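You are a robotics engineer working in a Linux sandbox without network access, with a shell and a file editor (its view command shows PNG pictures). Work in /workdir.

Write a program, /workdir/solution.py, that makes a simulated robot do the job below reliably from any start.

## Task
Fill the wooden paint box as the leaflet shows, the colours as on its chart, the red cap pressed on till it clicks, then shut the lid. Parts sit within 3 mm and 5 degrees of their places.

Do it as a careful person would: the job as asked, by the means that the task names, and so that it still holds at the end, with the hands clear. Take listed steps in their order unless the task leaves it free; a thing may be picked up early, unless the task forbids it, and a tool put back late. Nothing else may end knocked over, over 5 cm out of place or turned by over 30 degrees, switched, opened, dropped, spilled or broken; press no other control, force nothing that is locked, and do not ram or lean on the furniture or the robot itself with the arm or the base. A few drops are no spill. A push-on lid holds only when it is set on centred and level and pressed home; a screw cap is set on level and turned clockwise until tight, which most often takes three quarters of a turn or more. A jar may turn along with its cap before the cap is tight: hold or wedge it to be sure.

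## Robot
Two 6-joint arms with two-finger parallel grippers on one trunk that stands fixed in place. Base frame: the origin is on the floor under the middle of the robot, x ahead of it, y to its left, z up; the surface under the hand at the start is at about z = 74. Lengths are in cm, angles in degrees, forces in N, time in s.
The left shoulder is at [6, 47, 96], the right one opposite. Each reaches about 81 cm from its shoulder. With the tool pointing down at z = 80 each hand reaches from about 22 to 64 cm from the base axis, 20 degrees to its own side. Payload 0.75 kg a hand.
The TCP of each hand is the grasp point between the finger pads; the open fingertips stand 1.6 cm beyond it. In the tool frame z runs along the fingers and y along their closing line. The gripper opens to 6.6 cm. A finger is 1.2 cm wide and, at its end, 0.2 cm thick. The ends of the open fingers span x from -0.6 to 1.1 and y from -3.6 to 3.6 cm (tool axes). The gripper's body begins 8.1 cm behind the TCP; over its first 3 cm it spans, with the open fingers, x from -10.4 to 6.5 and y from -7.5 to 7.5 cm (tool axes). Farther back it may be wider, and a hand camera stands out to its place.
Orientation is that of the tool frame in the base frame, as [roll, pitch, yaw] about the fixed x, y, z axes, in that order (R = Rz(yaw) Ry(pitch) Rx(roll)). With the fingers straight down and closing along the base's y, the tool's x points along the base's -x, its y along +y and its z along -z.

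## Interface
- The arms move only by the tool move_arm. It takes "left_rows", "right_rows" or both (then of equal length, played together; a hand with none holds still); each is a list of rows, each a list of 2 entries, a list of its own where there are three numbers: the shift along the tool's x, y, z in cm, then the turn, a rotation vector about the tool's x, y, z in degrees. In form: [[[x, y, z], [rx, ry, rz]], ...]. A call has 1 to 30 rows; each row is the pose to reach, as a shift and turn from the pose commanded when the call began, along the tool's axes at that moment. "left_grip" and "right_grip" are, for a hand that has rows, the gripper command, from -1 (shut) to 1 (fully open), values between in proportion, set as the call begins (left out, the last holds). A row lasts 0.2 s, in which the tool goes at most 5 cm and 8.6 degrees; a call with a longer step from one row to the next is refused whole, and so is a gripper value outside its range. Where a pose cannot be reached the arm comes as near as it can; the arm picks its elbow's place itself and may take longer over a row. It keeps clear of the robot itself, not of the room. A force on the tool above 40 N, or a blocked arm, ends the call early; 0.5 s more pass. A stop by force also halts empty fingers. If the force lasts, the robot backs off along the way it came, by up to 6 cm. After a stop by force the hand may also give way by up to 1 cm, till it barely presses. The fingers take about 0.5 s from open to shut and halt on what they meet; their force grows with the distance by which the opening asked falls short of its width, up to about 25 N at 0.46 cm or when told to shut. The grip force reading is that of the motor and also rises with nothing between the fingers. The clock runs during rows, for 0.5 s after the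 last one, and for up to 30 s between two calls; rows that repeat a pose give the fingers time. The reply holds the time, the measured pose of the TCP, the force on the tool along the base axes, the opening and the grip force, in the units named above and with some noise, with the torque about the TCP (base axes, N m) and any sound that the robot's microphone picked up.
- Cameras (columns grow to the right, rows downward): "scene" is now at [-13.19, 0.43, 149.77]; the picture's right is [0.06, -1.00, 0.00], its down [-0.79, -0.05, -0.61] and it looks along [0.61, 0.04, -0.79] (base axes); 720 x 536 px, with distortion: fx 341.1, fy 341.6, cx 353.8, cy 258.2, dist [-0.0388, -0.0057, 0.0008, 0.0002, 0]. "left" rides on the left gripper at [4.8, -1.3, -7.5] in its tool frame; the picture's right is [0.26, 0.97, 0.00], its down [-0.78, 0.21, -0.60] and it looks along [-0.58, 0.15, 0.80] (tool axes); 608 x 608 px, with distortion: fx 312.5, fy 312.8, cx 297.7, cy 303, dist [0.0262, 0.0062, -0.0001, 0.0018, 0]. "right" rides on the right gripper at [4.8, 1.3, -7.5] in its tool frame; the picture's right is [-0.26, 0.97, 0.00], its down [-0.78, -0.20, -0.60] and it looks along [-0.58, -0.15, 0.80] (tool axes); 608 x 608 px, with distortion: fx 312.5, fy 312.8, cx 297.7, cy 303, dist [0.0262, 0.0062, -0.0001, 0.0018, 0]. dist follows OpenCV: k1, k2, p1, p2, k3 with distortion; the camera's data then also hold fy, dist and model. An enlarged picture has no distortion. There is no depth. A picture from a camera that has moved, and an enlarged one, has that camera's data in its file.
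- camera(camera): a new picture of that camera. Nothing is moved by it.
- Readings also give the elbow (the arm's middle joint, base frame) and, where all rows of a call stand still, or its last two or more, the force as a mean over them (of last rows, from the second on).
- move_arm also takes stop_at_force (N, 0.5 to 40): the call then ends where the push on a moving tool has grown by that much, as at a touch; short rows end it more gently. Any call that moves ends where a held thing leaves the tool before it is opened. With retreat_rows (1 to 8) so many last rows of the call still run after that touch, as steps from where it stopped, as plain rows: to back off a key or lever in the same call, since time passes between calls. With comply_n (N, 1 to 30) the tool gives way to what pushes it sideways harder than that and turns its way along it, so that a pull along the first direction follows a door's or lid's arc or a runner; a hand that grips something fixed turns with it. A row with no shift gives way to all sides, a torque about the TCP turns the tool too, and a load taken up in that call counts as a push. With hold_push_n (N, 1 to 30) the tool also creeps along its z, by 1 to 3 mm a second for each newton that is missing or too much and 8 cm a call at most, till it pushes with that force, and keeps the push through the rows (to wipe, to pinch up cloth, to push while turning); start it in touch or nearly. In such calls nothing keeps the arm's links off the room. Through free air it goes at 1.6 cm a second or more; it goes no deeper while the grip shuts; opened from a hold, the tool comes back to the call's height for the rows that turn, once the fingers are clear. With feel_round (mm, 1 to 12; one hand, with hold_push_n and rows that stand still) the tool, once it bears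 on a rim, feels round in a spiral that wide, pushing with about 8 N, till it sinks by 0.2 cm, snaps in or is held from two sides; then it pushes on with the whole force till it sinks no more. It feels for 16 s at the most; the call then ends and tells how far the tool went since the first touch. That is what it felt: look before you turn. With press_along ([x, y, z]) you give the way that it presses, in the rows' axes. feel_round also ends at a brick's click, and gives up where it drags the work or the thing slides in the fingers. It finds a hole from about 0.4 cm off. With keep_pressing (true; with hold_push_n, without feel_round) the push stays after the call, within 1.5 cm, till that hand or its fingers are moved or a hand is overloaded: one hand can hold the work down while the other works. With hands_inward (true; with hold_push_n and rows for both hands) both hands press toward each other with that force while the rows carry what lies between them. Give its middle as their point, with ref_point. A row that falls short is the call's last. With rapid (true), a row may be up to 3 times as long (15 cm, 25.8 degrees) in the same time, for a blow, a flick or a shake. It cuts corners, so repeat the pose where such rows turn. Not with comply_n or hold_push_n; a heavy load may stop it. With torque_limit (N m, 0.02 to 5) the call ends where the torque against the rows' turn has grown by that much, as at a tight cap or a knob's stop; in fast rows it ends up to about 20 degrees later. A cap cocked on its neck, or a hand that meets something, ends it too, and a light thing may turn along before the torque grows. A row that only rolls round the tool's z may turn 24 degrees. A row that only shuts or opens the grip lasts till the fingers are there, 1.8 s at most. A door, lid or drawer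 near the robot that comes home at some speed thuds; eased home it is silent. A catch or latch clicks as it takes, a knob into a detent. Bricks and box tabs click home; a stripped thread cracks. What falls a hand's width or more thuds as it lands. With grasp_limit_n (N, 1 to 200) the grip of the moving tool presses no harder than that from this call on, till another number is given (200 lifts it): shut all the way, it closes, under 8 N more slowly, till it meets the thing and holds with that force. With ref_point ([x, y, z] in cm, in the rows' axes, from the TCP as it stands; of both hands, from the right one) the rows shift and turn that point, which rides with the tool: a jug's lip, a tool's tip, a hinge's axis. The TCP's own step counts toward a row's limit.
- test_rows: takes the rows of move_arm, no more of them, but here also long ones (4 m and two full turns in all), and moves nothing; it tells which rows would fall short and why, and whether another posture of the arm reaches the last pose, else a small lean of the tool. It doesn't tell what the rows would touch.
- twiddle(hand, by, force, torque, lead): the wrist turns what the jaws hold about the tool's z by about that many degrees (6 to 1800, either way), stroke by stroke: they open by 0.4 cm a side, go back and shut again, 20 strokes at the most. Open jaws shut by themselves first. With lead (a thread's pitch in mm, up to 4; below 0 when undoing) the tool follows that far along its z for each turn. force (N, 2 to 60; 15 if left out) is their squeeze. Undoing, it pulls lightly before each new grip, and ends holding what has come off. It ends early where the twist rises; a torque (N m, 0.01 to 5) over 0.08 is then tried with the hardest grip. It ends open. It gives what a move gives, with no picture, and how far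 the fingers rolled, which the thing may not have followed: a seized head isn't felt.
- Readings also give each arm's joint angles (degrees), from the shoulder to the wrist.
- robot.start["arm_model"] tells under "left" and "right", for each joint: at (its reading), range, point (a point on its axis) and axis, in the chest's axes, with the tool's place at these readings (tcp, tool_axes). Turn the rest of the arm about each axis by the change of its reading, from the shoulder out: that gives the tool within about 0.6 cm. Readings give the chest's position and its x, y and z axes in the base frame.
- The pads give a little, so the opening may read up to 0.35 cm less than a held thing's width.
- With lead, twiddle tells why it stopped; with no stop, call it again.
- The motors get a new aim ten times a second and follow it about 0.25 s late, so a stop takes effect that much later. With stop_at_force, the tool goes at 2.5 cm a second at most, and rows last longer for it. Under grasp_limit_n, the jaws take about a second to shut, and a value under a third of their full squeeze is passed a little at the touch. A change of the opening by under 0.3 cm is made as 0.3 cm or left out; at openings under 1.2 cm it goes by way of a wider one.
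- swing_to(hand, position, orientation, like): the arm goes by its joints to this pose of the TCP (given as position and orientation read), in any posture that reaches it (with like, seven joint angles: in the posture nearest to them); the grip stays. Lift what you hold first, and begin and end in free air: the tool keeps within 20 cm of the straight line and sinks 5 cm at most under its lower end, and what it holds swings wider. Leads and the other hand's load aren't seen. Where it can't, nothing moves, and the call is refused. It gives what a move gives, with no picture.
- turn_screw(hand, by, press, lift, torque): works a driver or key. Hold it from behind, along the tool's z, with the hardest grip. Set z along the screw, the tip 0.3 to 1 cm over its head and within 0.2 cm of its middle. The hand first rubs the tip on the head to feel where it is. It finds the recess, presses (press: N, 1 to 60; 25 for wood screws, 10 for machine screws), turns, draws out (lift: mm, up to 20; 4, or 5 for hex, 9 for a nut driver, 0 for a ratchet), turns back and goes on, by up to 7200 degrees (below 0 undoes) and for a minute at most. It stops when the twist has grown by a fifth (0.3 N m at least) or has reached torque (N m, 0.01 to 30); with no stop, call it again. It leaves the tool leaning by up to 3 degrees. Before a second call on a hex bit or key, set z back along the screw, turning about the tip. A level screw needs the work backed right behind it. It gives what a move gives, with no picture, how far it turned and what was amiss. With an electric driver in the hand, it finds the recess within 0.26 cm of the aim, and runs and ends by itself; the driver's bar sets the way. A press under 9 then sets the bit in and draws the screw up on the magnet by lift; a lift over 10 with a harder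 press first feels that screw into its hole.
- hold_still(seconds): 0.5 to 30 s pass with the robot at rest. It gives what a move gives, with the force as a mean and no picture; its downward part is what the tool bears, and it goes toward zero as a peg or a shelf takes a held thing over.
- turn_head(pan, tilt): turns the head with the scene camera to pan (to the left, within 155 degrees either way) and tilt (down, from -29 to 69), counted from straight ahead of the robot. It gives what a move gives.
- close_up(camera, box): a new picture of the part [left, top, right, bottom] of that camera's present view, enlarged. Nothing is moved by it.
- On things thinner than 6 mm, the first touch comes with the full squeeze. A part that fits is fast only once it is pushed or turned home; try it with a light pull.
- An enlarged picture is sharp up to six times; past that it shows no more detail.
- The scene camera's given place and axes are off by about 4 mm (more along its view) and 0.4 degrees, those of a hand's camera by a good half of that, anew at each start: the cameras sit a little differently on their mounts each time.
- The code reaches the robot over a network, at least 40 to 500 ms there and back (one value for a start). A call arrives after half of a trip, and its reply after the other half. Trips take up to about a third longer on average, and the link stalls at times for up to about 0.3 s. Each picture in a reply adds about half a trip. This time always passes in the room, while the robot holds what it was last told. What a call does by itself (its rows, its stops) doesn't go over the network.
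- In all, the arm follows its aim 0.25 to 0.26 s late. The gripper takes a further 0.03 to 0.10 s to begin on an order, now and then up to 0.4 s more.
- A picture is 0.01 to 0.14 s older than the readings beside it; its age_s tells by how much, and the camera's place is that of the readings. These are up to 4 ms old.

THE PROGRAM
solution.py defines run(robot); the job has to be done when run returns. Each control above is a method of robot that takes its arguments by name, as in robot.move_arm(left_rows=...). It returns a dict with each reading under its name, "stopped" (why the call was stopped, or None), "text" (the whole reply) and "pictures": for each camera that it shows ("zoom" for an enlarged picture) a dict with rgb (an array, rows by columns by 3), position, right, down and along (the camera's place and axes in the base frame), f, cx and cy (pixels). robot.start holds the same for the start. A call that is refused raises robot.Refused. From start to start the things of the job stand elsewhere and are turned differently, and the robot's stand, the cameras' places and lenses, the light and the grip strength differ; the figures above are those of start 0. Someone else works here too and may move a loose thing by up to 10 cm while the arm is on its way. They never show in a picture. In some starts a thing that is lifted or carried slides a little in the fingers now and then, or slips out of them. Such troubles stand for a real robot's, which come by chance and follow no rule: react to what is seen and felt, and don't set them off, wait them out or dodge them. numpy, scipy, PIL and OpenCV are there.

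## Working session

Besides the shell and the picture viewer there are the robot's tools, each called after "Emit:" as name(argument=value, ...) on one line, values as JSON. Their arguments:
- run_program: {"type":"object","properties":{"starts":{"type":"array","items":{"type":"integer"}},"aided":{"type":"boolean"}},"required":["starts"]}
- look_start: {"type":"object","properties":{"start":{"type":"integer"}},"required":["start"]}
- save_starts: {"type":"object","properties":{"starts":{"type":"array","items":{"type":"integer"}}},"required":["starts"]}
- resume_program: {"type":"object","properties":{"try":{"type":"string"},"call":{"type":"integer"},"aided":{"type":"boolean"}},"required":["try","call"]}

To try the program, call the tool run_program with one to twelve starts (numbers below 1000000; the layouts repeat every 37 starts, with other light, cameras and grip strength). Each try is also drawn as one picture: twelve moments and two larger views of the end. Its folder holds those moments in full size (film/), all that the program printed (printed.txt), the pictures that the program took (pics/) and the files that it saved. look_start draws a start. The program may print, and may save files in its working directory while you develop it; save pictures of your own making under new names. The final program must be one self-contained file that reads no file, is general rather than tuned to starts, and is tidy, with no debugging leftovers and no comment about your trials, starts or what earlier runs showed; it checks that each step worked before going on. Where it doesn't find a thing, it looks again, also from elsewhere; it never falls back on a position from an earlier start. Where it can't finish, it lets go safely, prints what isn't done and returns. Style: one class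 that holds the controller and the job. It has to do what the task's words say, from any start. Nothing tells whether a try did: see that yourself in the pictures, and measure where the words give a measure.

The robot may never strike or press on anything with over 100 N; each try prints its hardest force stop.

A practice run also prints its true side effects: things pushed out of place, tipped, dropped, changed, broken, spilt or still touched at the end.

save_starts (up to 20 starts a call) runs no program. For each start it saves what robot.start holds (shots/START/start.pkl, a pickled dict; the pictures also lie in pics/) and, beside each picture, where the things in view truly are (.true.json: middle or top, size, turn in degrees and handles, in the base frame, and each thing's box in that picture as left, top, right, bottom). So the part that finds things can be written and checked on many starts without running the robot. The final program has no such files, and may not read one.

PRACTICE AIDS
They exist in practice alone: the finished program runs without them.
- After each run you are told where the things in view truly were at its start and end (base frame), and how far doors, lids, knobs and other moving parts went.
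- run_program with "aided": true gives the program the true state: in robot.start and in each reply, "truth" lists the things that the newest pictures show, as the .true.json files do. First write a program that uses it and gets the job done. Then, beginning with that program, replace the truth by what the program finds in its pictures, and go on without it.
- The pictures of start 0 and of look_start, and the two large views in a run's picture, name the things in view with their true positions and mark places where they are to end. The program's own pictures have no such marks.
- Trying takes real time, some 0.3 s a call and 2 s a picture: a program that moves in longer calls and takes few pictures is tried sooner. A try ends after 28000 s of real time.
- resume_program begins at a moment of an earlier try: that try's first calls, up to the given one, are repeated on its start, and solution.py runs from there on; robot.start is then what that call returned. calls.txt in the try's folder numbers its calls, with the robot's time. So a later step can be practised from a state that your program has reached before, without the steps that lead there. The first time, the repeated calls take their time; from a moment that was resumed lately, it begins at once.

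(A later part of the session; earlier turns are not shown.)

```bash
cd /workdir; cat src/30_models.py src/40_parts.py
```

```text
def lid_frame(angle):
    """The lid's frame in the box's: on the hinge, y toward the back of the shut lid, z its top."""
    return pose((0, BOX_WIDTH / 2, 0), turn(X, -angle))


def pocket_outlines():
    """Corners of the straight-sided pockets."""
    shapes = {name: rectangle(*POCKETS[name]) for name in POCKETS if name not in ('pot', 'brush')}
    a, b, c, d = rectangle(*POCKETS['brush'])
    e, f, g, h = rectangle(*FINGER_RECESS)
    shapes['brush'] = [a, (e[0], a[1]), e, f, (f[0], a[1]), b, c, (g[0], c[1]), g, h, (h[0], c[1]), d]
    return shapes


def deck_edges(eye, filled=(), step=0.25):
    """The edges of the box's lower half that show from the eye, but for the filled pockets' rims."""
    edges = [outline(corners, 0, 1, step=step) for name, corners in pocket_outlines().items()
             if name not in filled]
    if 'pot' not in filled:
        edges.append(ring(*POCKETS['pot'][:2], 0, POCKETS['pot'][2] / 2, 1, int(10 / step)))
    rim = outline(rectangle(0, 0, BOX_LENGTH, BOX_WIDTH), 0, -1, step=step)
    edges = np.vstack(edges + [rim[rim[:, 1] < BOX_WIDTH / 2 - 0.1]])
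    lid = lid_frame(LID_OPEN) @ pose((0, -BOX_WIDTH / 2, 0))
    return edges[~behind(edges[:, :3], eye, lid, (BOX_LENGTH, BOX_WIDTH, LID_DEPTH), 0.1)]


def box_blocks(box, angle=LID_OPEN):
    """The box's lower half and its lid as blocks."""
    return [(box @ pose((0, 0, -BOX_HEIGHT)), (BOX_LENGTH, BOX_WIDTH, BOX_HEIGHT)),
            (box @ lid_frame(angle) @ pose((0, -BOX_WIDTH / 2, 0)), (BOX_LENGTH, BOX_WIDTH + 0.6, LID_DEPTH))]


def lid_walls(box, angle):
    """The hollow lid as blocks: its panel, its front wall and its side walls."""
    lid = box @ lid_frame(angle) @ pose((0, -BOX_WIDTH / 2, 0))
    sides = [(lid @ pose((side * BOX_LENGTH / 2, 0, 0)), (1.6, BOX_WIDTH, LID_DEPTH)) for side in (-1, 1)]
    return sides + [(lid @ pose((0, 0, LID_DEPTH - 0.8)), (BOX_LENGTH, BOX_WIDTH, 1.2)),
                    (lid @ pose((0, -BOX_WIDTH / 2 - 0.2, 0)), (BOX_LENGTH, 2.0, LID_DEPTH))]


def tab_hold(angle, azimuth, lean):
    """The tool's pose in the box's frame that pinches the lid's tab, the wrist leaning to the front."""
    R = leaning(azimuth, lean if azimuth == 270 else -lean)
    return tips_at(carry(lid_frame(angle), TAB), R) @ pose(0.75 * Z)


def plinth():
    """The block that the arms stand on, with the margin that the robot keeps from it."""
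    return pose((PLINTH_FRONT - 40, 0, PLINTH_TOP - 20)), (80, 200, 20)


def finger_section(back, opening, side):
    """Corners of a finger's cross-section this far behind its tip, in the tool frame."""
    inner, outer = opening / 2 + 0.09 * back, opening / 2 + 0.14 + 0.44 * back
    low, high = TIP[0] - 0.5 - 0.35 * back, TIP[0] + 0.5 + 0.2 * back
    return np.array([[x, side * y, TIP[2] - back] for x, y in ((low, inner), (high, inner), (high, outer), (low, outer))])


def finger_edges(eye):
    """The outline of the open fingers' ends as the hand's camera sees it."""
    edges = []
    for side in (-1, 1):
        tip, root = finger_section(0, FULL_OPENING, side), finger_section(3.2, FULL_OPENING, side)
        edges += [line(tip[2], root[2], step=0.1), line(tip[0], root[0], step=0.1), line(tip[0], tip[1], step=0.05)]
    return np.vstack(edges)


def gripper_points(opening):
    """Points on the fingers and points on the gripper's body, in the tool frame."""
    sections = [finger_section(back, opening, side) for side in (-1, 1) for back in (0, 0.4, 0.8, 1.3, 2, 3, 4.5, 6.5)]
    fingers = np.vstack(sections + [(s + np.roll(s, 1, 0)) / 2 for s in sections])

    def grid(xs, ys, zs):
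        return np.stack(np.meshgrid(xs, ys, zs), -1).reshape(-1, 3)

    return fingers, np.vstack([grid(np.linspace(-3.3, 3.3, 5), np.linspace(-7.5, 7.5, 7), [-8.1, -9.6, -11]),
                               grid([-10.4, -8, -5.5], [-2.5, 0, 2.5], [-10, -13, -15.5]),
                               grid([4, 6.5], [-2.6, 0, 2.6], [-7, -9.5]),
                               grid([-3.5, 3.5], [-3.5, 0, 3.5], [-13.5, -16, -18.5, -21, -23.5])])


def finger_shapes(tool, opening):
    """The corners of the convex pieces that the fingers are made of."""
    shapes = []
    for side in (-1, 1):
        shapes.append(np.vstack([finger_section(back, opening, side) for back in (0, 7.5)]))
        shapes.append([[x, side * (opening / 2 + y), z] for x in (-1, 2.3) for y in (1.2, 4) for z in (-3.4, -6)])
    return [carry(tool, shape) for shape in shapes]


def mask_of(view, shapes):
    """Where convex shapes hide the picture."""
    mask = np.zeros(view.image.shape[:2], np.float32)
    for points in shapes:
        hull = cv2.convexHull(pixels(view, points).astype(np.float32))
        cv2.fillConvexPoly(mask, np.rint(hull).astype(np.int32), 1.0)
    return cv2.dilate(mask, np.ones((2 * int(1 + view.focal[0] / 300) + 1,) * 2, np.uint8))


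def pinches():
    """Where the fingers can take hold of the empty box: the tips' place, the azimuths, the span."""
    sites = [((POCKETS[name][0], POCKETS[name][1]), (90, -90), 3.3) for name in COLOURS[1:5] + COLOURS[7:11]]
    sites += [((-11.575, y), (90, -90), 3.85) for y in (4.35, -0.95)]
    return sites + [((POCKETS[name][0], -5.2), (0, 180), 4.6) for name in COLOURS[6:] + ['pad']]


def tips_at(point, R):
    """The tool's pose with these axes that has its fingertips at the point."""
    return pose(point, R) @ pose(-TIP)


def solid(profile, core=(0, 0), frame=np.eye(4), step=0.08, crease=0.6):
    """The edge model of a body whose level sections lie a radius outside a core rectangle.

    The profile runs from the underside's middle to the top's: rows of radius, height and the
    shade of the surface up to the next row (1 light, -1 dark, 0 either).
    """
    radius, height, shade = np.array(profile, float).T
    angles = np.radians(np.add.outer(np.arange(4) * 90, np.linspace(0, 90, 13)).ravel())
    out = np.column_stack([np.cos(angles), np.sin(angles), 0 * angles])
    centres = np.repeat([(i * core[0], j * core[1], 0) for i, j in ((1, 1), (-1, 1), (-1, -1), (1, -1))], 13, 0)
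    corners = centres + radius[:, None, None] * out + height[:, None, None] * Z
    middle = unit(out + np.roll(out, -1, 0))
    normals = unit(np.diff(height)[:, None, None] * middle - np.diff(radius)[:, None, None] * Z)
    shades = np.broadcast_to(shade[:-1, None, None], normals.shape)
    rings = [corners[1:-1], np.roll(corners, -1, 1)[1:-1], normals[:-1], normals[1:], shades[:-1], shades[1:]]
    ribs = [corners[:-1], corners[1:], np.roll(normals, 1, 1), normals, shades, shades]
    table = np.vstack([np.stack(edges, 2).reshape(-1, 6, 3) for edges in (rings, ribs)])
    ends = np.cumsum(norm(table[:, 1] - table[:, 0]))
    marks = np.arange(step / 2, ends[-1], step)
    index = np.searchsorted(ends, marks)
    start, end, normal1, normal2, shade1, shade2 = table[index].transpose(1, 0, 2)
    along = unit(end - start)
    points = end - (ends[index] - marks)[:, None] * along
    outward = unit(normal1 + normal2)
    marked = (shade1 != shade2)[:, 0] | ((normal1 * normal2).sum(1) < crease)
    onward = np.cross(outward, along) * np.sign(shade2 - shade1)

    def edges(eye):
        sight = unit(carry(inv(frame), eye) - points)
        front1, front2 = (normal1 * sight).sum(1) > 0, (normal2 * sight).sum(1) > 0
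        lighter = np.where((front1 & front2)[:, None], onward, -outward * np.where(front1[:, None], shade1, shade2))
        probes = points + np.array([0.3, 0.7, 1.2])[:, None, None] * sight
        hidden = (norm(np.maximum(np.abs(probes[..., :2]) - core, 0))
                  < np.interp(probes[..., 2], height, radius, 0, 0) - 0.05).any(0)
        shown = ((front1 != front2) | front1 & marked) & ~hidden
        return moved(frame, np.column_stack([points, along, lighter])[shown])

    return edges


def block(size, place, step):
    """The edge model of a block that stands on a place."""
    return solid([(0, 0, 0), (0.05, 0, 0), (0.05, size[2], 0), (0, size[2], 0)],
                 (size[0] / 2 - 0.05, size[1] / 2 - 0.05), pose(place), step)


LID_PIECES = (block((BOX_LENGTH, BOX_WIDTH, LID_DEPTH), (0, -BOX_WIDTH / 2, 0), 0.2),
              block((TAB_WIDTH, 1.2, 0.3), (0, -BOX_WIDTH - 0.6, 0.95), 0.1))


def lid_edges(eye):
    return np.vstack([piece(eye) for piece in LID_PIECES])


def lying(radius):
    """The frame of a round part that lies along x."""
    return pose(radius * Z, turn(Y, 90))


def with_wells(body):
    """The mixing dish's edges: its body's and the rims of its two oval wells."""
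    well = ring(0, 0, 1.7, 1.0, count=60) * np.tile([1.36, 1.25, 1], 3)
    wells = np.vstack([moved(pose(x * X), well) for x in (-1.55, 1.55)])
    return lambda eye: np.vstack([body(eye), wells]) if eye[2] > 3 else body(eye)


def on_top(colours, *points):
    """Marks on a part's upper side."""
    return [(np.array(point), Z, colours) for point in points]


def round_about(colours, size, under=None):
    """Marks in the middle of a part's sides, and on its underside."""
    sides = [(way * size / 2 + size[2] / 2 * Z, way, colours) for way in (X, Y, -X, -Y)]
    return sides + [(y * size[1] * Y, -Z, under or colours) for y in (-0.25, 0.25)]


def pan(paints):
    """A paint pan that holds one of these paints."""
    size = (2.4, 3.8, 1.7)
    return Record(size=size, period=180, azimuths=SQUARE, pinch=1.25, force=200, bite=0.3, play=0.05,
                  marks=on_top(paints, (0, -1, 1.7), (0, 1, 1.7)) + round_about(WHITE, size),
                  edges=solid([(0, 0, 0), (0.16, 0, 0), (0.16, 1.7, 1), (0.06, 1.7, -1), (0, 1.7, 0)], (1.04, 1.74)))


PAINTS = dict(yellow=(238, 203, 41), orange=(220, 118, 46), red=(195, 56, 53), pink=(228, 141, 170),
              purple=(117, 73, 158), blue=(57, 76, 190), teal=(51, 152, 152), green=(74, 145, 60),
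              beige=(212, 174, 133), brown=(108, 66, 47), grey=(140, 141, 147), black=(51, 50, 50))
WHITE, CREAM = ((250, 250, 250),), ((250, 245, 228),)
BLACK, STEEL = ((56, 55, 58),), ((70, 71, 76), (130, 132, 138))
FOAM, RED = ((243, 203, 114), (235, 175, 90)), ((180, 52, 45), (230, 85, 85), (246, 130, 130))
SQUARE, ROUND = (0, 90, 180, 270), range(0, 360, 30)
LEANS = np.arange(-135, 136, 7.5)
ANY_PAN = pan(tuple(PAINTS.values()))
PARTS = {name: pan((paint,)) for name, paint in PAINTS.items()}
PARTS['pot'] = Record(size=(3.2, 3.2, 2.0), period=30, azimuths=ROUND, pinch=0.85, force=200, bite=0.3, play=0.05,
                      marks=on_top(STEEL, (0, -0.6, 2), (0, 0.6, 2)) + round_about(STEEL + ((170, 140, 105), (120, 150, 135)), (3.2, 3.2, 1.6)),
                      edges=solid([(0, 0, 0), (1.6, 0, 0), (1.6, 1.3, 0), (1.4, 1.3, 0), (1.4, 1.84, 0),
                                   (1.29, 2, 0), (0, 2, 0)], crease=0.95))
PARTS['pad'] = Record(size=(2.6, 3.8, 1.9), period=180, azimuths=SQUARE, pinch=1.05, force=4, bite=0.45, play=0.05,
                      marks=on_top(FOAM, (0, -1.1, 1.9), (0, 1.1, 1.9)) + round_about(FOAM, (2.6, 3.8, 1.9)),
                      edges=solid([(0, 0, 0), (0.15, 0.04, 0), (0.26, 0.15, 0), (0.3, 0.3, 0), (0.3, 1.6, 0),
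                                   (0.26, 1.75, 0), (0.15, 1.86, 0), (0, 1.9, 0), (-0.1, 1.9, 0)], (1.0, 1.6)))
PARTS['dish'] = Record(size=(6.6, 3.8, 1.7), period=180, azimuths=(0, 180), pinch=1.15, force=200, bite=0.3, play=0.05,
                       marks=on_top(WHITE, (0, 1.3, 1.7), (0, -1.3, 1.7), (2.7, 1.3, 1.7), (-2.7, -1.3, 1.7))
                       + round_about(WHITE, (6.6, 3.8, 1.7)),
                       edges=with_wells(solid([(0, 0, 1), (0.03, 0, 1), (0.03, 1.7, 1), (0, 1.7, 1)], (3.27, 1.87))))
PARTS['cap'] = Record(size=(3.3, 3.3, 1.0), period=30, azimuths=ROUND, pinch=0.35, force=200, bite=0.3, play=0.05,
                      marks=on_top(RED, (1, 0, 1), (-0.5, 0.9, 1), (-0.5, -0.9, 1)) + round_about(RED, (3.3, 3.3, 1.0)),
                      edges=solid([(0, 0, 0), (1.655, 0, 0), (1.655, 0.92, 0), (1.56, 1.02, 0.1), (0, 1.02, 0)]))
PARTS['vial'] = Record(size=(6.0, 1.8, 1.8), period=360, azimuths=(0, 180), pinch=0.6, force=200, bite=0.55, play=0.2,
                       marks=on_top(CREAM, (-1.6, 0, 1.7), (0, 0, 1.7)) + on_top(STEEL, (2.4, 0, 1.7)),
                       edges=solid([(0, -3, 0), (0.79, -3, 0), (0.91, -2.85, 0), (0.92, -2.21, 1), (0.92, 0.61, 0),
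                                    (0.9, 1.1, 0), (0.77, 1.69, -1), (0.89, 1.69, -1), (0.89, 2.93, -1), (0.82, 3, -1),
                                    (0, 3, 0)], frame=lying(0.9)))
PARTS['brush'] = Record(size=(15.4, 1.15, 1.15), period=360, azimuths=(0, 180), pinch=0.3, force=200, bite=0.65, play=0.2,
                        marks=on_top(BLACK, (-3, 0, 0.6), (2, 0, 0.6)) + on_top(WHITE + CREAM, (4, 0, 0.9))
                        + on_top(((82, 63, 54),), (6, 0, 0.6)),
                        edges=solid([(0, -7.7, -1), (0.37, -7.7, -1), (0.52, -5, -1), (0.56, -2, -1), (0.58, 2.97, 0),
                                     (0.53, 5, -1), (0.5, 5.9, -1), (0.29, 6.8, -1), (0.03, 7.7, 0)],
                                    frame=lying(0.575), step=0.15))


def marks_at(part, T):
    """The marks of a part that lies at T, darker where they face away from the sky."""
    marks = []
    for point, normal, colours in part.marks:
        light = 1.0 if T[2, :3] @ normal > 0.6 else 0.55
        marks.append((carry(T, point), T[:3, :3] @ normal, tuple(tuple(light * np.array(c)) for c in colours)))
    return marks


def discord(view, part, T):
    """How far the picture's colours are from those of the marks of a part that lies at T."""
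    offs = []
    for point, _, colours in facing(marks_at(part, T), view.pose[:3, 3]):
        patch = pixels(view, [[point + (x, y, 0) for x, y in product((-0.1, 0, 0.1), repeat=2)]])
        if showing(view, patch).all():
            offs.append(min(0.6, unlike(np.median(sample(view.image, patch)[0], 0), colours)))
    return np.mean(offs or [0.3])


def leeway(part, shifts, tilt, yaw):
    """How far a part may be off, without the turn that a round one doesn't show."""
    turns = (tilt * (part.period != 360), tilt, yaw * (part.period != 30))
    return freedom(pose(part.size[2] / 2 * Z), shifts, turns)


def resting(part, R):
    """The pose of a part with these axes that touches level ground, with its middle over the origin."""
    return pose(np.abs(R[2]) @ part.size / 2 * Z, R) @ pose(-part.size[2] / 2 * Z)


def attitudes(part):
    """The ways in which a part may lie on level ground: upright, upside down, on a side."""
    if part.period == 360:
        return [np.eye(4)]
    sides = [axis for axis, length in ((X, part.size[1]), (Y, part.size[0])) if length < 2.5 * part.size[2]]
    return [resting(part, R) for R in [np.eye(3), turn(X, 180)] + [turn(axis, 90) for axis in sides[:1 + (part.period != 30)]]]


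def askew(part):
    """The ways in which a part may lean on a board's edge."""
    axes = {30: [X], 180: [X, Y], 360: []}[part.period]
    return [raised(resting(part, turn(axis, degrees)), -0.5) for axis in axes for degrees in (15, 30)]


def guesses_of(view, area, part, rest, count):
    """The likeliest poses in an area of a part that lies in an attitude."""
    span = part.period if abs(rest[2, 2]) > 0.99 else 360
    found = search(view, lambda eye: moved(rest, part.edges(carry(inv(rest), eye))[::3]), area, TABLE + 0.5,
                   np.arange(0, span, 30 if span == 30 else min(7.5, 45 / part.size[0])), 6, count,
                   marks_at(part, rest), carry(rest, hull_points(part.size))[:, 2].max())
    return [Record(pose=guess.pose @ rest, score=guess.score, view=view) for guess in found]


def sightings(tiles, part, rest, count, taken):
    """The likeliest poses in tiles (view, area) of parts of one shape and attitude, but for those on the taken blocks."""
    guesses = [guess for tile in tiles for guess in guesses_of(*tile, part, rest, count)]
    found, middle = [], part.size[2] / 2 * Z
    level = inv(rest) @ pose(carry(rest, middle))
    for guess in sorted(guesses, key=lambda guess: -guess.score):
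        spot, view = carry(guess.pose, middle), guess.view
        if len(found) == count or gap(spot[None], taken) < 0.4 or any(norm(seen.spot - spot) < 2 for seen in found):
            continue
        seen = fit(view, guess.pose, part.edges, freedom(level, (0.2, 0.2, 0.1), (0, 0, 3)))
        if seen.met < 0.8:
            tilted = fit(view, seen.pose, part.edges, leeway(part, 0.2, 10, 5))
            seen = tilted if tilted.met > seen.met + 0.1 else seen
        shown = showing(view, pixels(view, [carry(seen.pose, hull_points(part.size))])).mean()
        rarity = np.interp(tilt_of(rest), (0, 15, 30, 90), (0, 0.06, 0.08, 0.25))
        found.append(Record(pose=seen.pose, spot=carry(seen.pose, middle), view=view,
                            merit=seen.met * shown + guess.score - rarity))
    return found


def rolls_of(part, T):
    """The poses that look like T: a part that lies on its round side may be rolled."""
    if part.period != 360:
        return [T]
    across = unit(np.cross(Z, T[:3, 0]))
    middle = part.size[2] / 2 * Z
    level = pose(carry(T, middle), np.column_stack([T[:3, 0], across, np.cross(T[:3, 0], across)]))
    return [level @ pose(R=turn(X, roll)) @ pose(-middle) for roll in range(-30, 31, 6)]


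def grasp_of(part, azimuth, lean):
    """The tool's pose in a part's frame."""
    height = part.pinch if abs(lean) < 90 else part.size[2] - part.pinch
    return tips_at(height * Z, leaning(azimuth, lean))


def width_in(part, grasp):
    """How wide a part is between the fingers."""
    return part.size[0] if part.period == 30 else part.size[np.abs(grasp[:3, 1]).argmax()]


def seat_of(name):
    """A part's pose in the box's frame once it is in its place."""
    if name == 'cap':
        return seat_of('pot') @ pose((PARTS['pot'].size[2] - NECK_HEIGHT) * Z)
    return pose((*POCKETS[name][:2], -POCKET_DEPTH))


def way_of(name, corner):
    """The level direction in which a part is pushed to find the side of its place."""
    way = np.array([corner[0], corner[1] * (PARTS[name].period != 360), 0.0])
    return unit(way) if PARTS[name].period == 30 else way


def low_corner(name, corner):
    """The point of a part that goes first: a corner that finds the pocket's wall, or the cap's side that hooks the neck."""
    return way_of(name, corner) * PARTS[name].size * (-0.5 if name == 'cap' else 0.5)


def depth_of(name):
    return NECK_HEIGHT if name == 'cap' else POCKET_DEPTH


def entry(name, corner, shift, depth, share=1.0):
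    """A part's pose in the box's frame on its way in: shifted toward its stop, one corner at a depth, tilted by a share."""
    part, low = PARTS[name], low_corner(name, corner)
    rise = 0.6 if name == 'cap' else part.bite + 0.1
    tilt = turn(np.cross(Z, 2 * low * rise / np.square(part.size)), np.degrees(share))
    return seat_of(name) @ pose(shift * way_of(name, corner) + (depth_of(name) - depth) * Z) @ about(low, tilt)


def misfit(name, off):
    """How far a part that is off its seat by this pose lies beyond its play, or sticks up."""
    part = PARTS[name]
    rim = np.array(list(product((-0.5, 0.5), (-0.5, 0.5), [0]))) * part.size
    aside = carry(off, part.size[2] / 2 * Z)[:2]
    return max(np.abs(aside).max() - part.play, np.abs(carry(off, rim)[:, 2]).max() / 1.5)
```

```bash
cd /workdir; sed -n 1,400p src/60_job.py
```

```text
class PaintBoxJob:
    """The controller of both arms, and the job. A step that can't go on raises RuntimeError."""

    def __init__(self, robot):
        self.robot = robot
        self.state = dict(robot.start)
        self.random = np.random.default_rng(0)
        self.lenses = {camera: view_of(picture) for camera, picture in robot.start['pictures'].items()}
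        self.arms = {hand: Record(errors=np.zeros(len(ERROR_SPREAD)), mount=np.eye(4), aim=None, trim=np.zeros(6),
                                  camera=inv(self.reading(hand)) @ self.lenses[hand].pose,
                                  synced=False, astir=False, load=None, grasp=None) for hand in HANDS}
        self.box = None
        self.home = None
        self.lid = LID_OPEN
        self.room = None
        self.poses = {}
        self.placed = []
        self.refuted = []
        self.setbacks = 0
        self.clicked = False

    # Readings and pictures.

    def call(self, control, **arguments):
        try:
            self.state.update(getattr(self.robot, control)(**arguments))
        except self.robot.Refused as refusal:
            raise RuntimeError(f'{control} was refused: {refusal}') from None
        self.clicked |= any(sound in self.state['text'].partition('heard')[2] for sound in ('click', 'snap'))
        return self.state

    def reading(self, hand):
        axes = Rotation.from_euler('xyz', self.state[f'{hand}_orientation'], degrees=True)
        return pose(self.state[f'{hand}_position'], axes.as_matrix())

    def angles(self, hand, T=None):
        """The joint readings now, or those at which the tool truly has the pose T."""
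        return backward(hand, self.reading(hand)) if T is None else true_angles(hand, self.arms[hand].errors, T)

    def tool(self, hand):
        """Where the tool truly is."""
        return true_pose(hand, self.arms[hand].errors, self.angles(hand))

    def opening(self, hand):
        return self.state[f'{hand}_width']

    def lens(self, hand, tool):
        """A hand's camera as it stands with the tool at this pose."""
        arm = self.arms[hand]
        return Record(**{**vars(self.lenses[hand]), 'pose': tool @ arm.mount @ arm.camera})

    def look(self, camera, points=None):
        """A new picture with the camera's true pose, enlarged on the points if some are given."""
        if camera in HANDS and self.arms[camera].astir:
            self.call('hold_still', seconds=2.0 if self.angles(camera)[2] < STRETCHED else 0.5)
            self.arms[camera].astir = False
        if points is None:
            view = view_of(self.call('camera', camera=camera)['pictures'][camera])
        else:
            lens = self.lens(camera, self.tool(camera)) if camera in HANDS else self.lenses[camera]
            size = np.array(lens.image.shape[1::-1])
            uv = np.clip(pixels(lens, points), 0, size)
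            half = size / 2 * np.clip((np.ptp(uv, axis=0) / size).max(), 1 / 6, 0.99)
            middle = np.clip((uv.min(0) + uv.max(0)) / 2, half, size - half)
            box = [int(edge) for edge in np.r_[middle - half, middle + half]]
            view = view_of(self.call('close_up', camera=camera, box=box)['pictures']['zoom'])
        if camera in HANDS:
            arm = self.arms[camera]
            view.angles = backward(camera, view.pose @ inv(arm.camera))
            view.tool = true_pose(camera, arm.errors, view.angles)
            view.pose = view.tool @ arm.mount @ arm.camera
            view.hidden = mask_of(view, finger_shapes(view.tool, self.opening(camera)))
        return view

    # Moving.

    def sync(self, hand):
        """Makes the commanded pose a known one; the hand is in free air."""
        arm, q = self.arms[hand], self.angles(hand)
        arm.aim = forward(hand, q - droop(q)[0])
        self.call('swing_to', hand=hand, position=arm.aim[:3, 3].tolist(), like=list(self.state[f'{hand}_joint angles']),
                  orientation=Rotation.from_matrix(arm.aim[:3, :3]).as_euler('xyz', degrees=True).tolist())
        arm.synced = True

    def send(self, hand, aims, opening=None, **options):
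        """Plays commanded poses; tells why the arm stopped early, if it did."""
        arm = self.arms[hand]
        arm.astir = True
        rows = [T for A, B in zip([arm.aim] + aims, aims) for T in between(A, B, 4.8, 8.2)]
        if opening is not None:
            options[f'{hand}_grip'] = float(np.clip(2 * opening / FULL_OPENING - 1, -1, 1))
        for first in range(0, len(rows), 30):
            steps = [inv(arm.aim) @ T for T in rows[first:first + 30]]
            options[f'{hand}_rows'] = [[T[:3, 3].tolist(), rotvec(T).tolist()] for T in steps]
            stopped = self.call('move_arm', **options)['stopped']
            arm.synced &= 'out of reach' not in self.state['text']
            if stopped:
                arm.aim, arm.synced = self.reading(hand), False
                break
            arm.aim = rows[first:first + 30][-1]
        if arm.load and self.opening(hand) < 0.5 * min(PARTS[arm.load].size):
            name, arm.load = arm.load, None
            self.poses[name] = self.tool(hand) @ inv(arm.grasp)
            raise RuntimeError(f'the {name} slipped out of the fingers')
        return stopped

    def play(self, hand, poses, pushes=None, **options):
        """Takes the true tool through the poses, allowing for the joints' droop and friction."""
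        arm, q = self.arms[hand], self.angles(hand)
        sense, aims = np.zeros(6), []
        for i, T in enumerate(poses):
            goal = self.angles(hand, T)
            if pushes is not None:
                goal = goal + give(hand, goal, pushes[i])
            sense = np.where(np.abs(goal - q) > 0.04, np.clip((goal - q) / 0.15, -1, 1), sense)
            sag, band = droop(goal)
            aims.append(forward(hand, goal - sag + sense * band + arm.trim))
            q = goal
        return self.send(hand, aims, **options)

    def move(self, hand, T, step=2.5, **options):
        """Goes straight to a pose."""
        return self.play(hand, between(self.tool(hand), T, step, 2.2 * step), **options)

    def settle(self, hand, T, within=0.12, tries=4):
        """Brings the fingertips to a pose in free air by the readings; tells how far off they are."""
        arm = self.arms[hand]
        for attempt in range(tries + 1):
            error = inv(T) @ self.tool(hand)
            off = max(norm(carry(error, TIP) - TIP), 0.12 * norm(rotvec(error)))
            if off < within or attempt == tries or self.move(hand, T):
                return off
            arm.trim += np.clip(0.5 * (self.angles(hand, T) - self.angles(hand)), -0.3, 0.3)

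    def grip(self, hand, opening, **options):
        """Opens or shuts the fingers where the hand is."""
        self.send(hand, [self.arms[hand].aim] * 3, opening, **options)
        return self.opening(hand)

    def part_blocks(self, *but):
        """The loose parts and those in the box, as blocks."""
        poses = {**self.poses, **{name: self.box @ seat_of(name) for name in self.placed}}
        return [(T, PARTS[name].size) for name, T in poses.items() if name not in but]

    def obstacles(self, *but):
        """The plinth, the box's deck and lid and the parts, as blocks."""
        blocks = [plinth()] + self.part_blocks(*but)
        if self.box is not None:
            blocks += lid_walls(self.box, self.lid) + box_blocks(self.box)[:1] * ('deck' not in but)
        return blocks

    def outline(self, hand):
        """Points on the gripper and on what it holds, in the tool frame."""
        arm = self.arms[hand]
        points = list(gripper_points(self.opening(hand)))
        if arm.load:
            points.append(carry(inv(arm.grasp), hull_points(PARTS[arm.load].size)))
        return np.vstack(points)

    def free_run(self, hand, path, points, blocks, margin, start=None, spare=1.0):
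        """How many of these poses the arm can pass smoothly, with the points clear of the blocks."""
        last = start
        for done, T in enumerate(path):
            q = self.angles(hand, T)
            if (slack(q) < spare or last is not None and np.abs(q - last).max() > 40
                    or gap(np.vstack([carry(T, points), forearm_points(hand, q)]), blocks) < margin):
                return done
            last = q
        return len(path)

    def route(self, hand, goal, floor):
        """A free way up, across with nothing lower than the floor, and down to the goal."""
        start, points, blocks = self.tool(hand), self.outline(hand), self.obstacles(self.arms[hand].load)
        margin = 0.7 if self.arms[hand].errors.any() else 2.5
        near_start, near_goal = (min(margin, gap(carry(T, points), blocks) - 0.15) for T in (start, goal))
        spare = min(0.0, slack(self.angles(hand)) - 0.5)
        middle = (start[:2, 3] + goal[:2, 3]) / 2
        vias = [None] + list(middle + self.random.uniform((-22, -18), (8, 18), (40, 2)))

        def length(option):
            rise, via, spin = option
            spots = np.array([start[:2, 3]] + [via] * (via is not None) + [goal[:2, 3]])
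            over_floor = self.arms[hand].load is not None and via is not None and via[0] < self.room.front + 4
            return norm(np.diff(spots, axis=0)).sum() + 5 * rise + 0.01 * abs(spin) + 100 * over_floor

        options = [(rise, via, spin) for rise in (0, 1, 3, 8, 14, 20) for via in vias for spin in (0, 360, -360)]
        for rise, via, spin in sorted(options, key=length):
            a, b = (drawn_in(hand, raised(T, max(0, floor + rise - carry(T, points)[:, 2].min()))) for T in (start, goal))
            path = [start]
            for leg, room in ((between(start, a), near_start),
                              ([drawn_in(hand, T) for T in sweep(a, b, via, spin)], min(near_start, near_goal)),
                              (between(b, goal), near_goal)):
                if self.free_run(hand, leg, points, blocks, room, self.angles(hand, path[-1]), spare) < len(leg):
                    break
                path += leg
            else:
                return path[1:]
        raise RuntimeError(f'the {hand} arm has no free way')

    def travel(self, hand, goal, floor=TABLE + 5, **options):
        """Goes to a pose by a free way."""
        arm = self.arms[hand]
        if not arm.synced:
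            self.sync(hand)
        arm.trim[:] = 0
        stopped = self.play(hand, self.route(hand, goal, floor), **options)
        if stopped:
            raise RuntimeError(f'the {hand} arm was stopped on its way: {stopped}')
        if not arm.synced:
            self.sync(hand)

    def park(self, hand):
        """Takes an arm out of the scene camera's view and out of the other arm's way."""
        goal = pose((27, -SENSE[hand] * 58, 101), leaning(180, -10))
        if norm(self.tool(hand)[:3, 3] - goal[:3, 3]) > 4:
            self.travel(hand, goal, TABLE + 8)

    # Finding the box, and by it the arms' errors.

    def deck_model(self, step=0.25):
        """The edge model of the box's lower half with the parts that are in it."""
        def edges(eye):
            found = [deck_edges(eye, self.placed, step)]
            for name in self.placed:
                own = moved(seat_of(name), PARTS[name].edges(eye - seat_of(name)[:3, 3]))
                found.append(own[own[:, 2] > 0.1][::int(step / 0.05)])
            found = np.vstack(found)
            for name in self.placed:
                found = found[~behind(found[:, :3], eye, seat_of(name), PARTS[name].size, -0.15)]
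            return found

        return edges

    def shift_box(self, box):
        """Notes that the box has a new pose, and with it the loose parts that lie on it."""
        self.poses = {name: box @ inv(self.box) @ T if self.over_box(T) else T for name, T in self.poses.items()}
        self.box = box

    def find_box(self):
        """Finds the box in the scene camera's view, with both arms out of the way."""
        for hand in HANDS:
            self.park(hand)
        for area in ((25, 70, -24, 20), (20, 75, -50, 0), (20, 75, 0, 50)):
            view = self.look('scene', np.array([(x, y, DECK) for x in area[:2] for y in np.add(area[2:], (-8, 8))]))
            guesses = search(view, self.deck_model(0.7), area, DECK, np.arange(0, 360, 3), 4)
            fits = [fit(view, guess.pose, self.deck_model(), freedom(np.eye(4), (0.3, 0.3, 0), (0, 0, 2)))
                    for guess in guesses]
            best = max(fits, key=lambda found: found.count)
            if best.met > 0.45:
                return self.shift_box(best.pose)
        raise RuntimeError('the box is not to be seen')

    def viewpoints(self, hand, points, tries):
        """Tool poses above the lid's height, those from which most of the points show first."""
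        options, body = [], np.vstack(gripper_points(FULL_OPENING))
        middle = np.r_[points.mean(0)[:2], DECK]
        for _ in range(tries):
            x, y, z, azimuth, lean, roll = self.random.uniform((-20, -20, 21, 0, -15, -20), (10, 20, 26, 360, 40, 20))
            T = pose(middle + (x, y, z), leaning(azimuth, lean) @ turn(X, roll))
            q = self.angles(hand, T)
            if slack(q) < 4 or abs(q[3]) > 70 or carry(T, body)[:, 2].min() < DECK + 18:
                continue
            lens = self.lens(hand, T)
            uv = pixels(lens, points)
            free = inside(lens, uv, 30) & ((uv[:, 1] < 210) | (np.abs(uv[:, 0] - 304) < 90))
            free &= ~behind(points, lens.pose[:3, 3], *box_blocks(self.box)[1], 0.5)
            options.append(Record(pose=T, hand=hand, share=free.mean(), posture=q * (2, 1, 1, 1.5, 1.5, 0.7),
                                  distance=norm(lens.pose[:3, 3] - middle)))
        return sorted(options, key=lambda option: option.distance / 200 - option.share)

    def tour(self, hand, count):
        """Tool poses from which the deck shows, as unlike each other as may be."""
        options = self.viewpoints(hand, carry(self.box, deck_edges(20 * Z, step=1.5)[:, :3]), 4000)
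        options = options[:max(4 * count, len(options) // 5)]
        chosen = options[:1]
        while len(chosen) < min(count, len(options)):
            chosen.append(max(options, key=lambda option: min(norm(option.posture - other.posture) for other in chosen)))
        return [option.pose for option in sorted(chosen, key=lambda option: option.posture[5])]

    def calibrate(self, hand):
        """Learns how the camera sits by the fingers, and the arm's errors by views of the box."""
        arm = self.arms[hand]
        for _ in range(3):
            box, sightings, mounts = self.box, [], []
            for T in self.tour(hand, 7):
                self.travel(hand, T, DECK + 18, opening=FULL_OPENING)
                view = self.look(hand)
                found = fit(view, box, self.deck_model(), freedom(inv(box) @ view.tool, 0.6, 3.5))
                if found.met > 0.6:
                    sightings.append((view.angles, inv(view.pose) @ found.pose))
                view.pose, view.hidden = arm.camera, 0 * view.hidden
                fingers = fit(view, np.eye(4), finger_edges, freedom(arm.camera, (0.17, 0.17, 0.25), 0.25))
                if fingers.met > 0.7:
                    mounts.append(np.r_[fingers.pose[:3, 3], rotvec(fingers.pose)])
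            self.find_box()
            if len(sightings) < 5 or not mounts or shift_between(box, self.box) > 0.5:
                continue
            middle = np.median(mounts, 0)
            mount = inv(pose(middle[:3], turn(middle[3:])))

            def misses(errors):
                poses = [inv(box) @ true_pose(hand, errors, q) @ mount @ arm.camera @ seen for q, seen in sightings]
                return np.array([np.r_[T[:3, 3] / 0.08, rotvec(T) / 0.2] for T in poses])

            errors = least_squares(lambda e: np.r_[misses(e).ravel(), e / ERROR_SPREAD], arm.errors,
                                   loss='soft_l1', f_scale=2).x
            if (np.abs(misses(errors)).max(1) < 3).sum() >= 5:
                arm.errors, arm.mount = errors, mount
                return
        raise RuntimeError(f'the {hand} arm could not be calibrated')

    def sight_box(self, hand, view=None):
        """Corrects the box's pose from a hand's camera; tells whether the box was where it should be."""
        view = view or self.look(hand)
        near, whole = carry(inv(self.box) @ view.tool, TIP) * (1, 1, 0), self.deck_model(0.15)

        def model(eye):
            edges = whole(eye)
            return edges[norm(edges[:, :3] - near) < 10]

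        tries = [(self.box, freedom(pose(near), (off, off, 0.2), (0.3, 0.3, 3.5 * off))) for off in (0.3, 0.6)]
        best = best_fit(view, model, tries, 0.85, 2.0)
        self.note('box', 'box', view, best, self.box)
        if best.met < 0.6 or best.count < 60:
            return False
        self.box = best.pose
        return True

    def require_box(self, hand, view, T, size):
        """Corrects the box's pose from a picture with a part before it, or else from a wider one."""
        for wider in (False, True):
            view = self.look(hand) if wider else Record(**vars(view))
            view.hidden = np.maximum(view.hidden, mask_of(view, [carry(T, hull_points(size))]))
            if self.sight_box(hand, view):
                return
        raise RuntimeError('the box is not where it was')

    # Bringing the box within both arms' reach.

    def survey_room(self):
        """Finds the table's free stretch round the box: its front edge, its right and left limits."""
        view, scale = self.look('scene'), 3
        x, y = self.box[:2, 3]
        points, image, _ = plan_view(view, (15, x + 14, y - 32, y + 32), TABLE, scale)
        flat_points, eye = points.reshape(-1, 3), view.pose[:3, 3]
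        hidden = np.any([behind(flat_points, eye, *block, 1.2) for block in box_blocks(self.box)], 0)
        hidden = hidden.reshape(points.shape[:2])
        hue = np.log(cv2.medianBlur(image, 5) + 8)
        hue -= hue.mean(2, keepdims=True)
        beside = cv2.dilate(hidden.astype(np.uint8), np.ones((5 * scale,) * 2)).astype(bool) & ~hidden
        colours = hue[beside][::5]
        mat = colours[(norm(colours[:, None] - colours[::5]) < 0.08).sum(1).argmax()]
        share = hue @ mat / (mat @ mat)
        free = (share > 0.5) & (norm(hue - share[..., None] * mat) < 0.6 * norm(mat))
        xs, ys = points[:, 0, 0], points[0, :, 1]
        rows = (free | hidden)[:, np.abs(ys - y) < 10].mean(1) > 0.6
        front = xs[np.convolve(rows, np.ones(2 * scale), 'valid').argmax()]
        within = (xs > front + 3) & (xs < front + 30)
        taken = (~free & ~hidden)[within].mean(0) > 0.12
        right, left = ys[taken & (ys < y - 6)].max(initial=y - 25), ys[taken & (ys > y + 6)].min(initial=y + 25)
        self.room = Record(front=front, right=right, left=left)

    def in_room(self, x, y, yaw):
        """The box's pose nearest to this one that stands well on the table and clear of everything."""
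        base, lid = (carry(T, hull_points(size)) for T, size in box_blocks(flat(0, 0, DECK, yaw)))
        points = np.vstack([base, lid])
        sides = points[points[:, 2] < DECK + 0.5, 1]
        low, high = self.room.right + 1 - sides.min(), self.room.left - 1 - sides.max()
        weight = (base.mean(0) + lid.mean(0)) / 2
        x = max(x, self.room.front + 9 - min(weight[0], 0), PLINTH_FRONT + 2 - points[points[:, 2] < PLINTH_TOP, 0].min())
        return flat(x, np.clip(y, low, high) if low < high else (low + high) / 2, DECK, yaw)

    def trouble_at(self, place, urgent):
        """How hard the rest of the job, and above all the urgent part, would be with the box at a place."""
        trial = copy(self)
        trial.box, trial.home, trial.poses, trial.placed = place, place, dict(self.poses), list(self.placed)
        ease = min(trial.lid_stroke(place, *ends).ease for ends in ((LID_OPEN, LID_HALF), (LID_HALF, 0)))
        trouble = 20 * np.exp(-ease / 5) + 300 * (ease < 0.5) + 0.01 * abs(wrap(yaw_of(place) - yaw_of(self.box)))
        for name in sorted((name for name in ORDER if name in self.poses), key=lambda name: name != urgent):
            trouble += min(trial.plan(name).cost, 35) ** 2 / (2 if name == urgent else 15)
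            trial.placed.append(name)
            del trial.poses[name]
        self.note('goal', 'box', place[:2, 3].round(1), round(yaw_of(place)), round(ease, 1), round(trouble, 1))
        return trouble

    def best_place(self, urgent=None):
        """The pose of the box, open toward the paints, in which the parts, the pockets and the lid are best reached."""
        places = []
        for yaw, y in product((-95, -110, -125), np.linspace(self.room.right, self.room.left, 3)):
            place = self.in_room(39.5, y, yaw)
            places += [place] * all(shift_between(place, other) > 2 for other in places)
        return min(places, key=lambda place: self.trouble_at(place, urgent))

    def box_path(self, overhang):
        """The poses through which the box slides home; it turns where it hangs little over the table's edge."""
        here = flat(*self.box[:2, 3], DECK, yaw_of(self.box))
        spin = wrap(yaw_of(self.home) - yaw_of(here))
        yaws = yaw_of(here) + np.linspace(0, spin, int(abs(spin) / 5) + 2)
        extent = max(np.abs(turn(Z, yaw)[0, :2]) @ (BOX_LENGTH / 2, BOX_WIDTH / 2) for yaw in yaws)
        x = max(min(self.room.front + extent - overhang, here[0, 3]), self.home[0, 3])
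```

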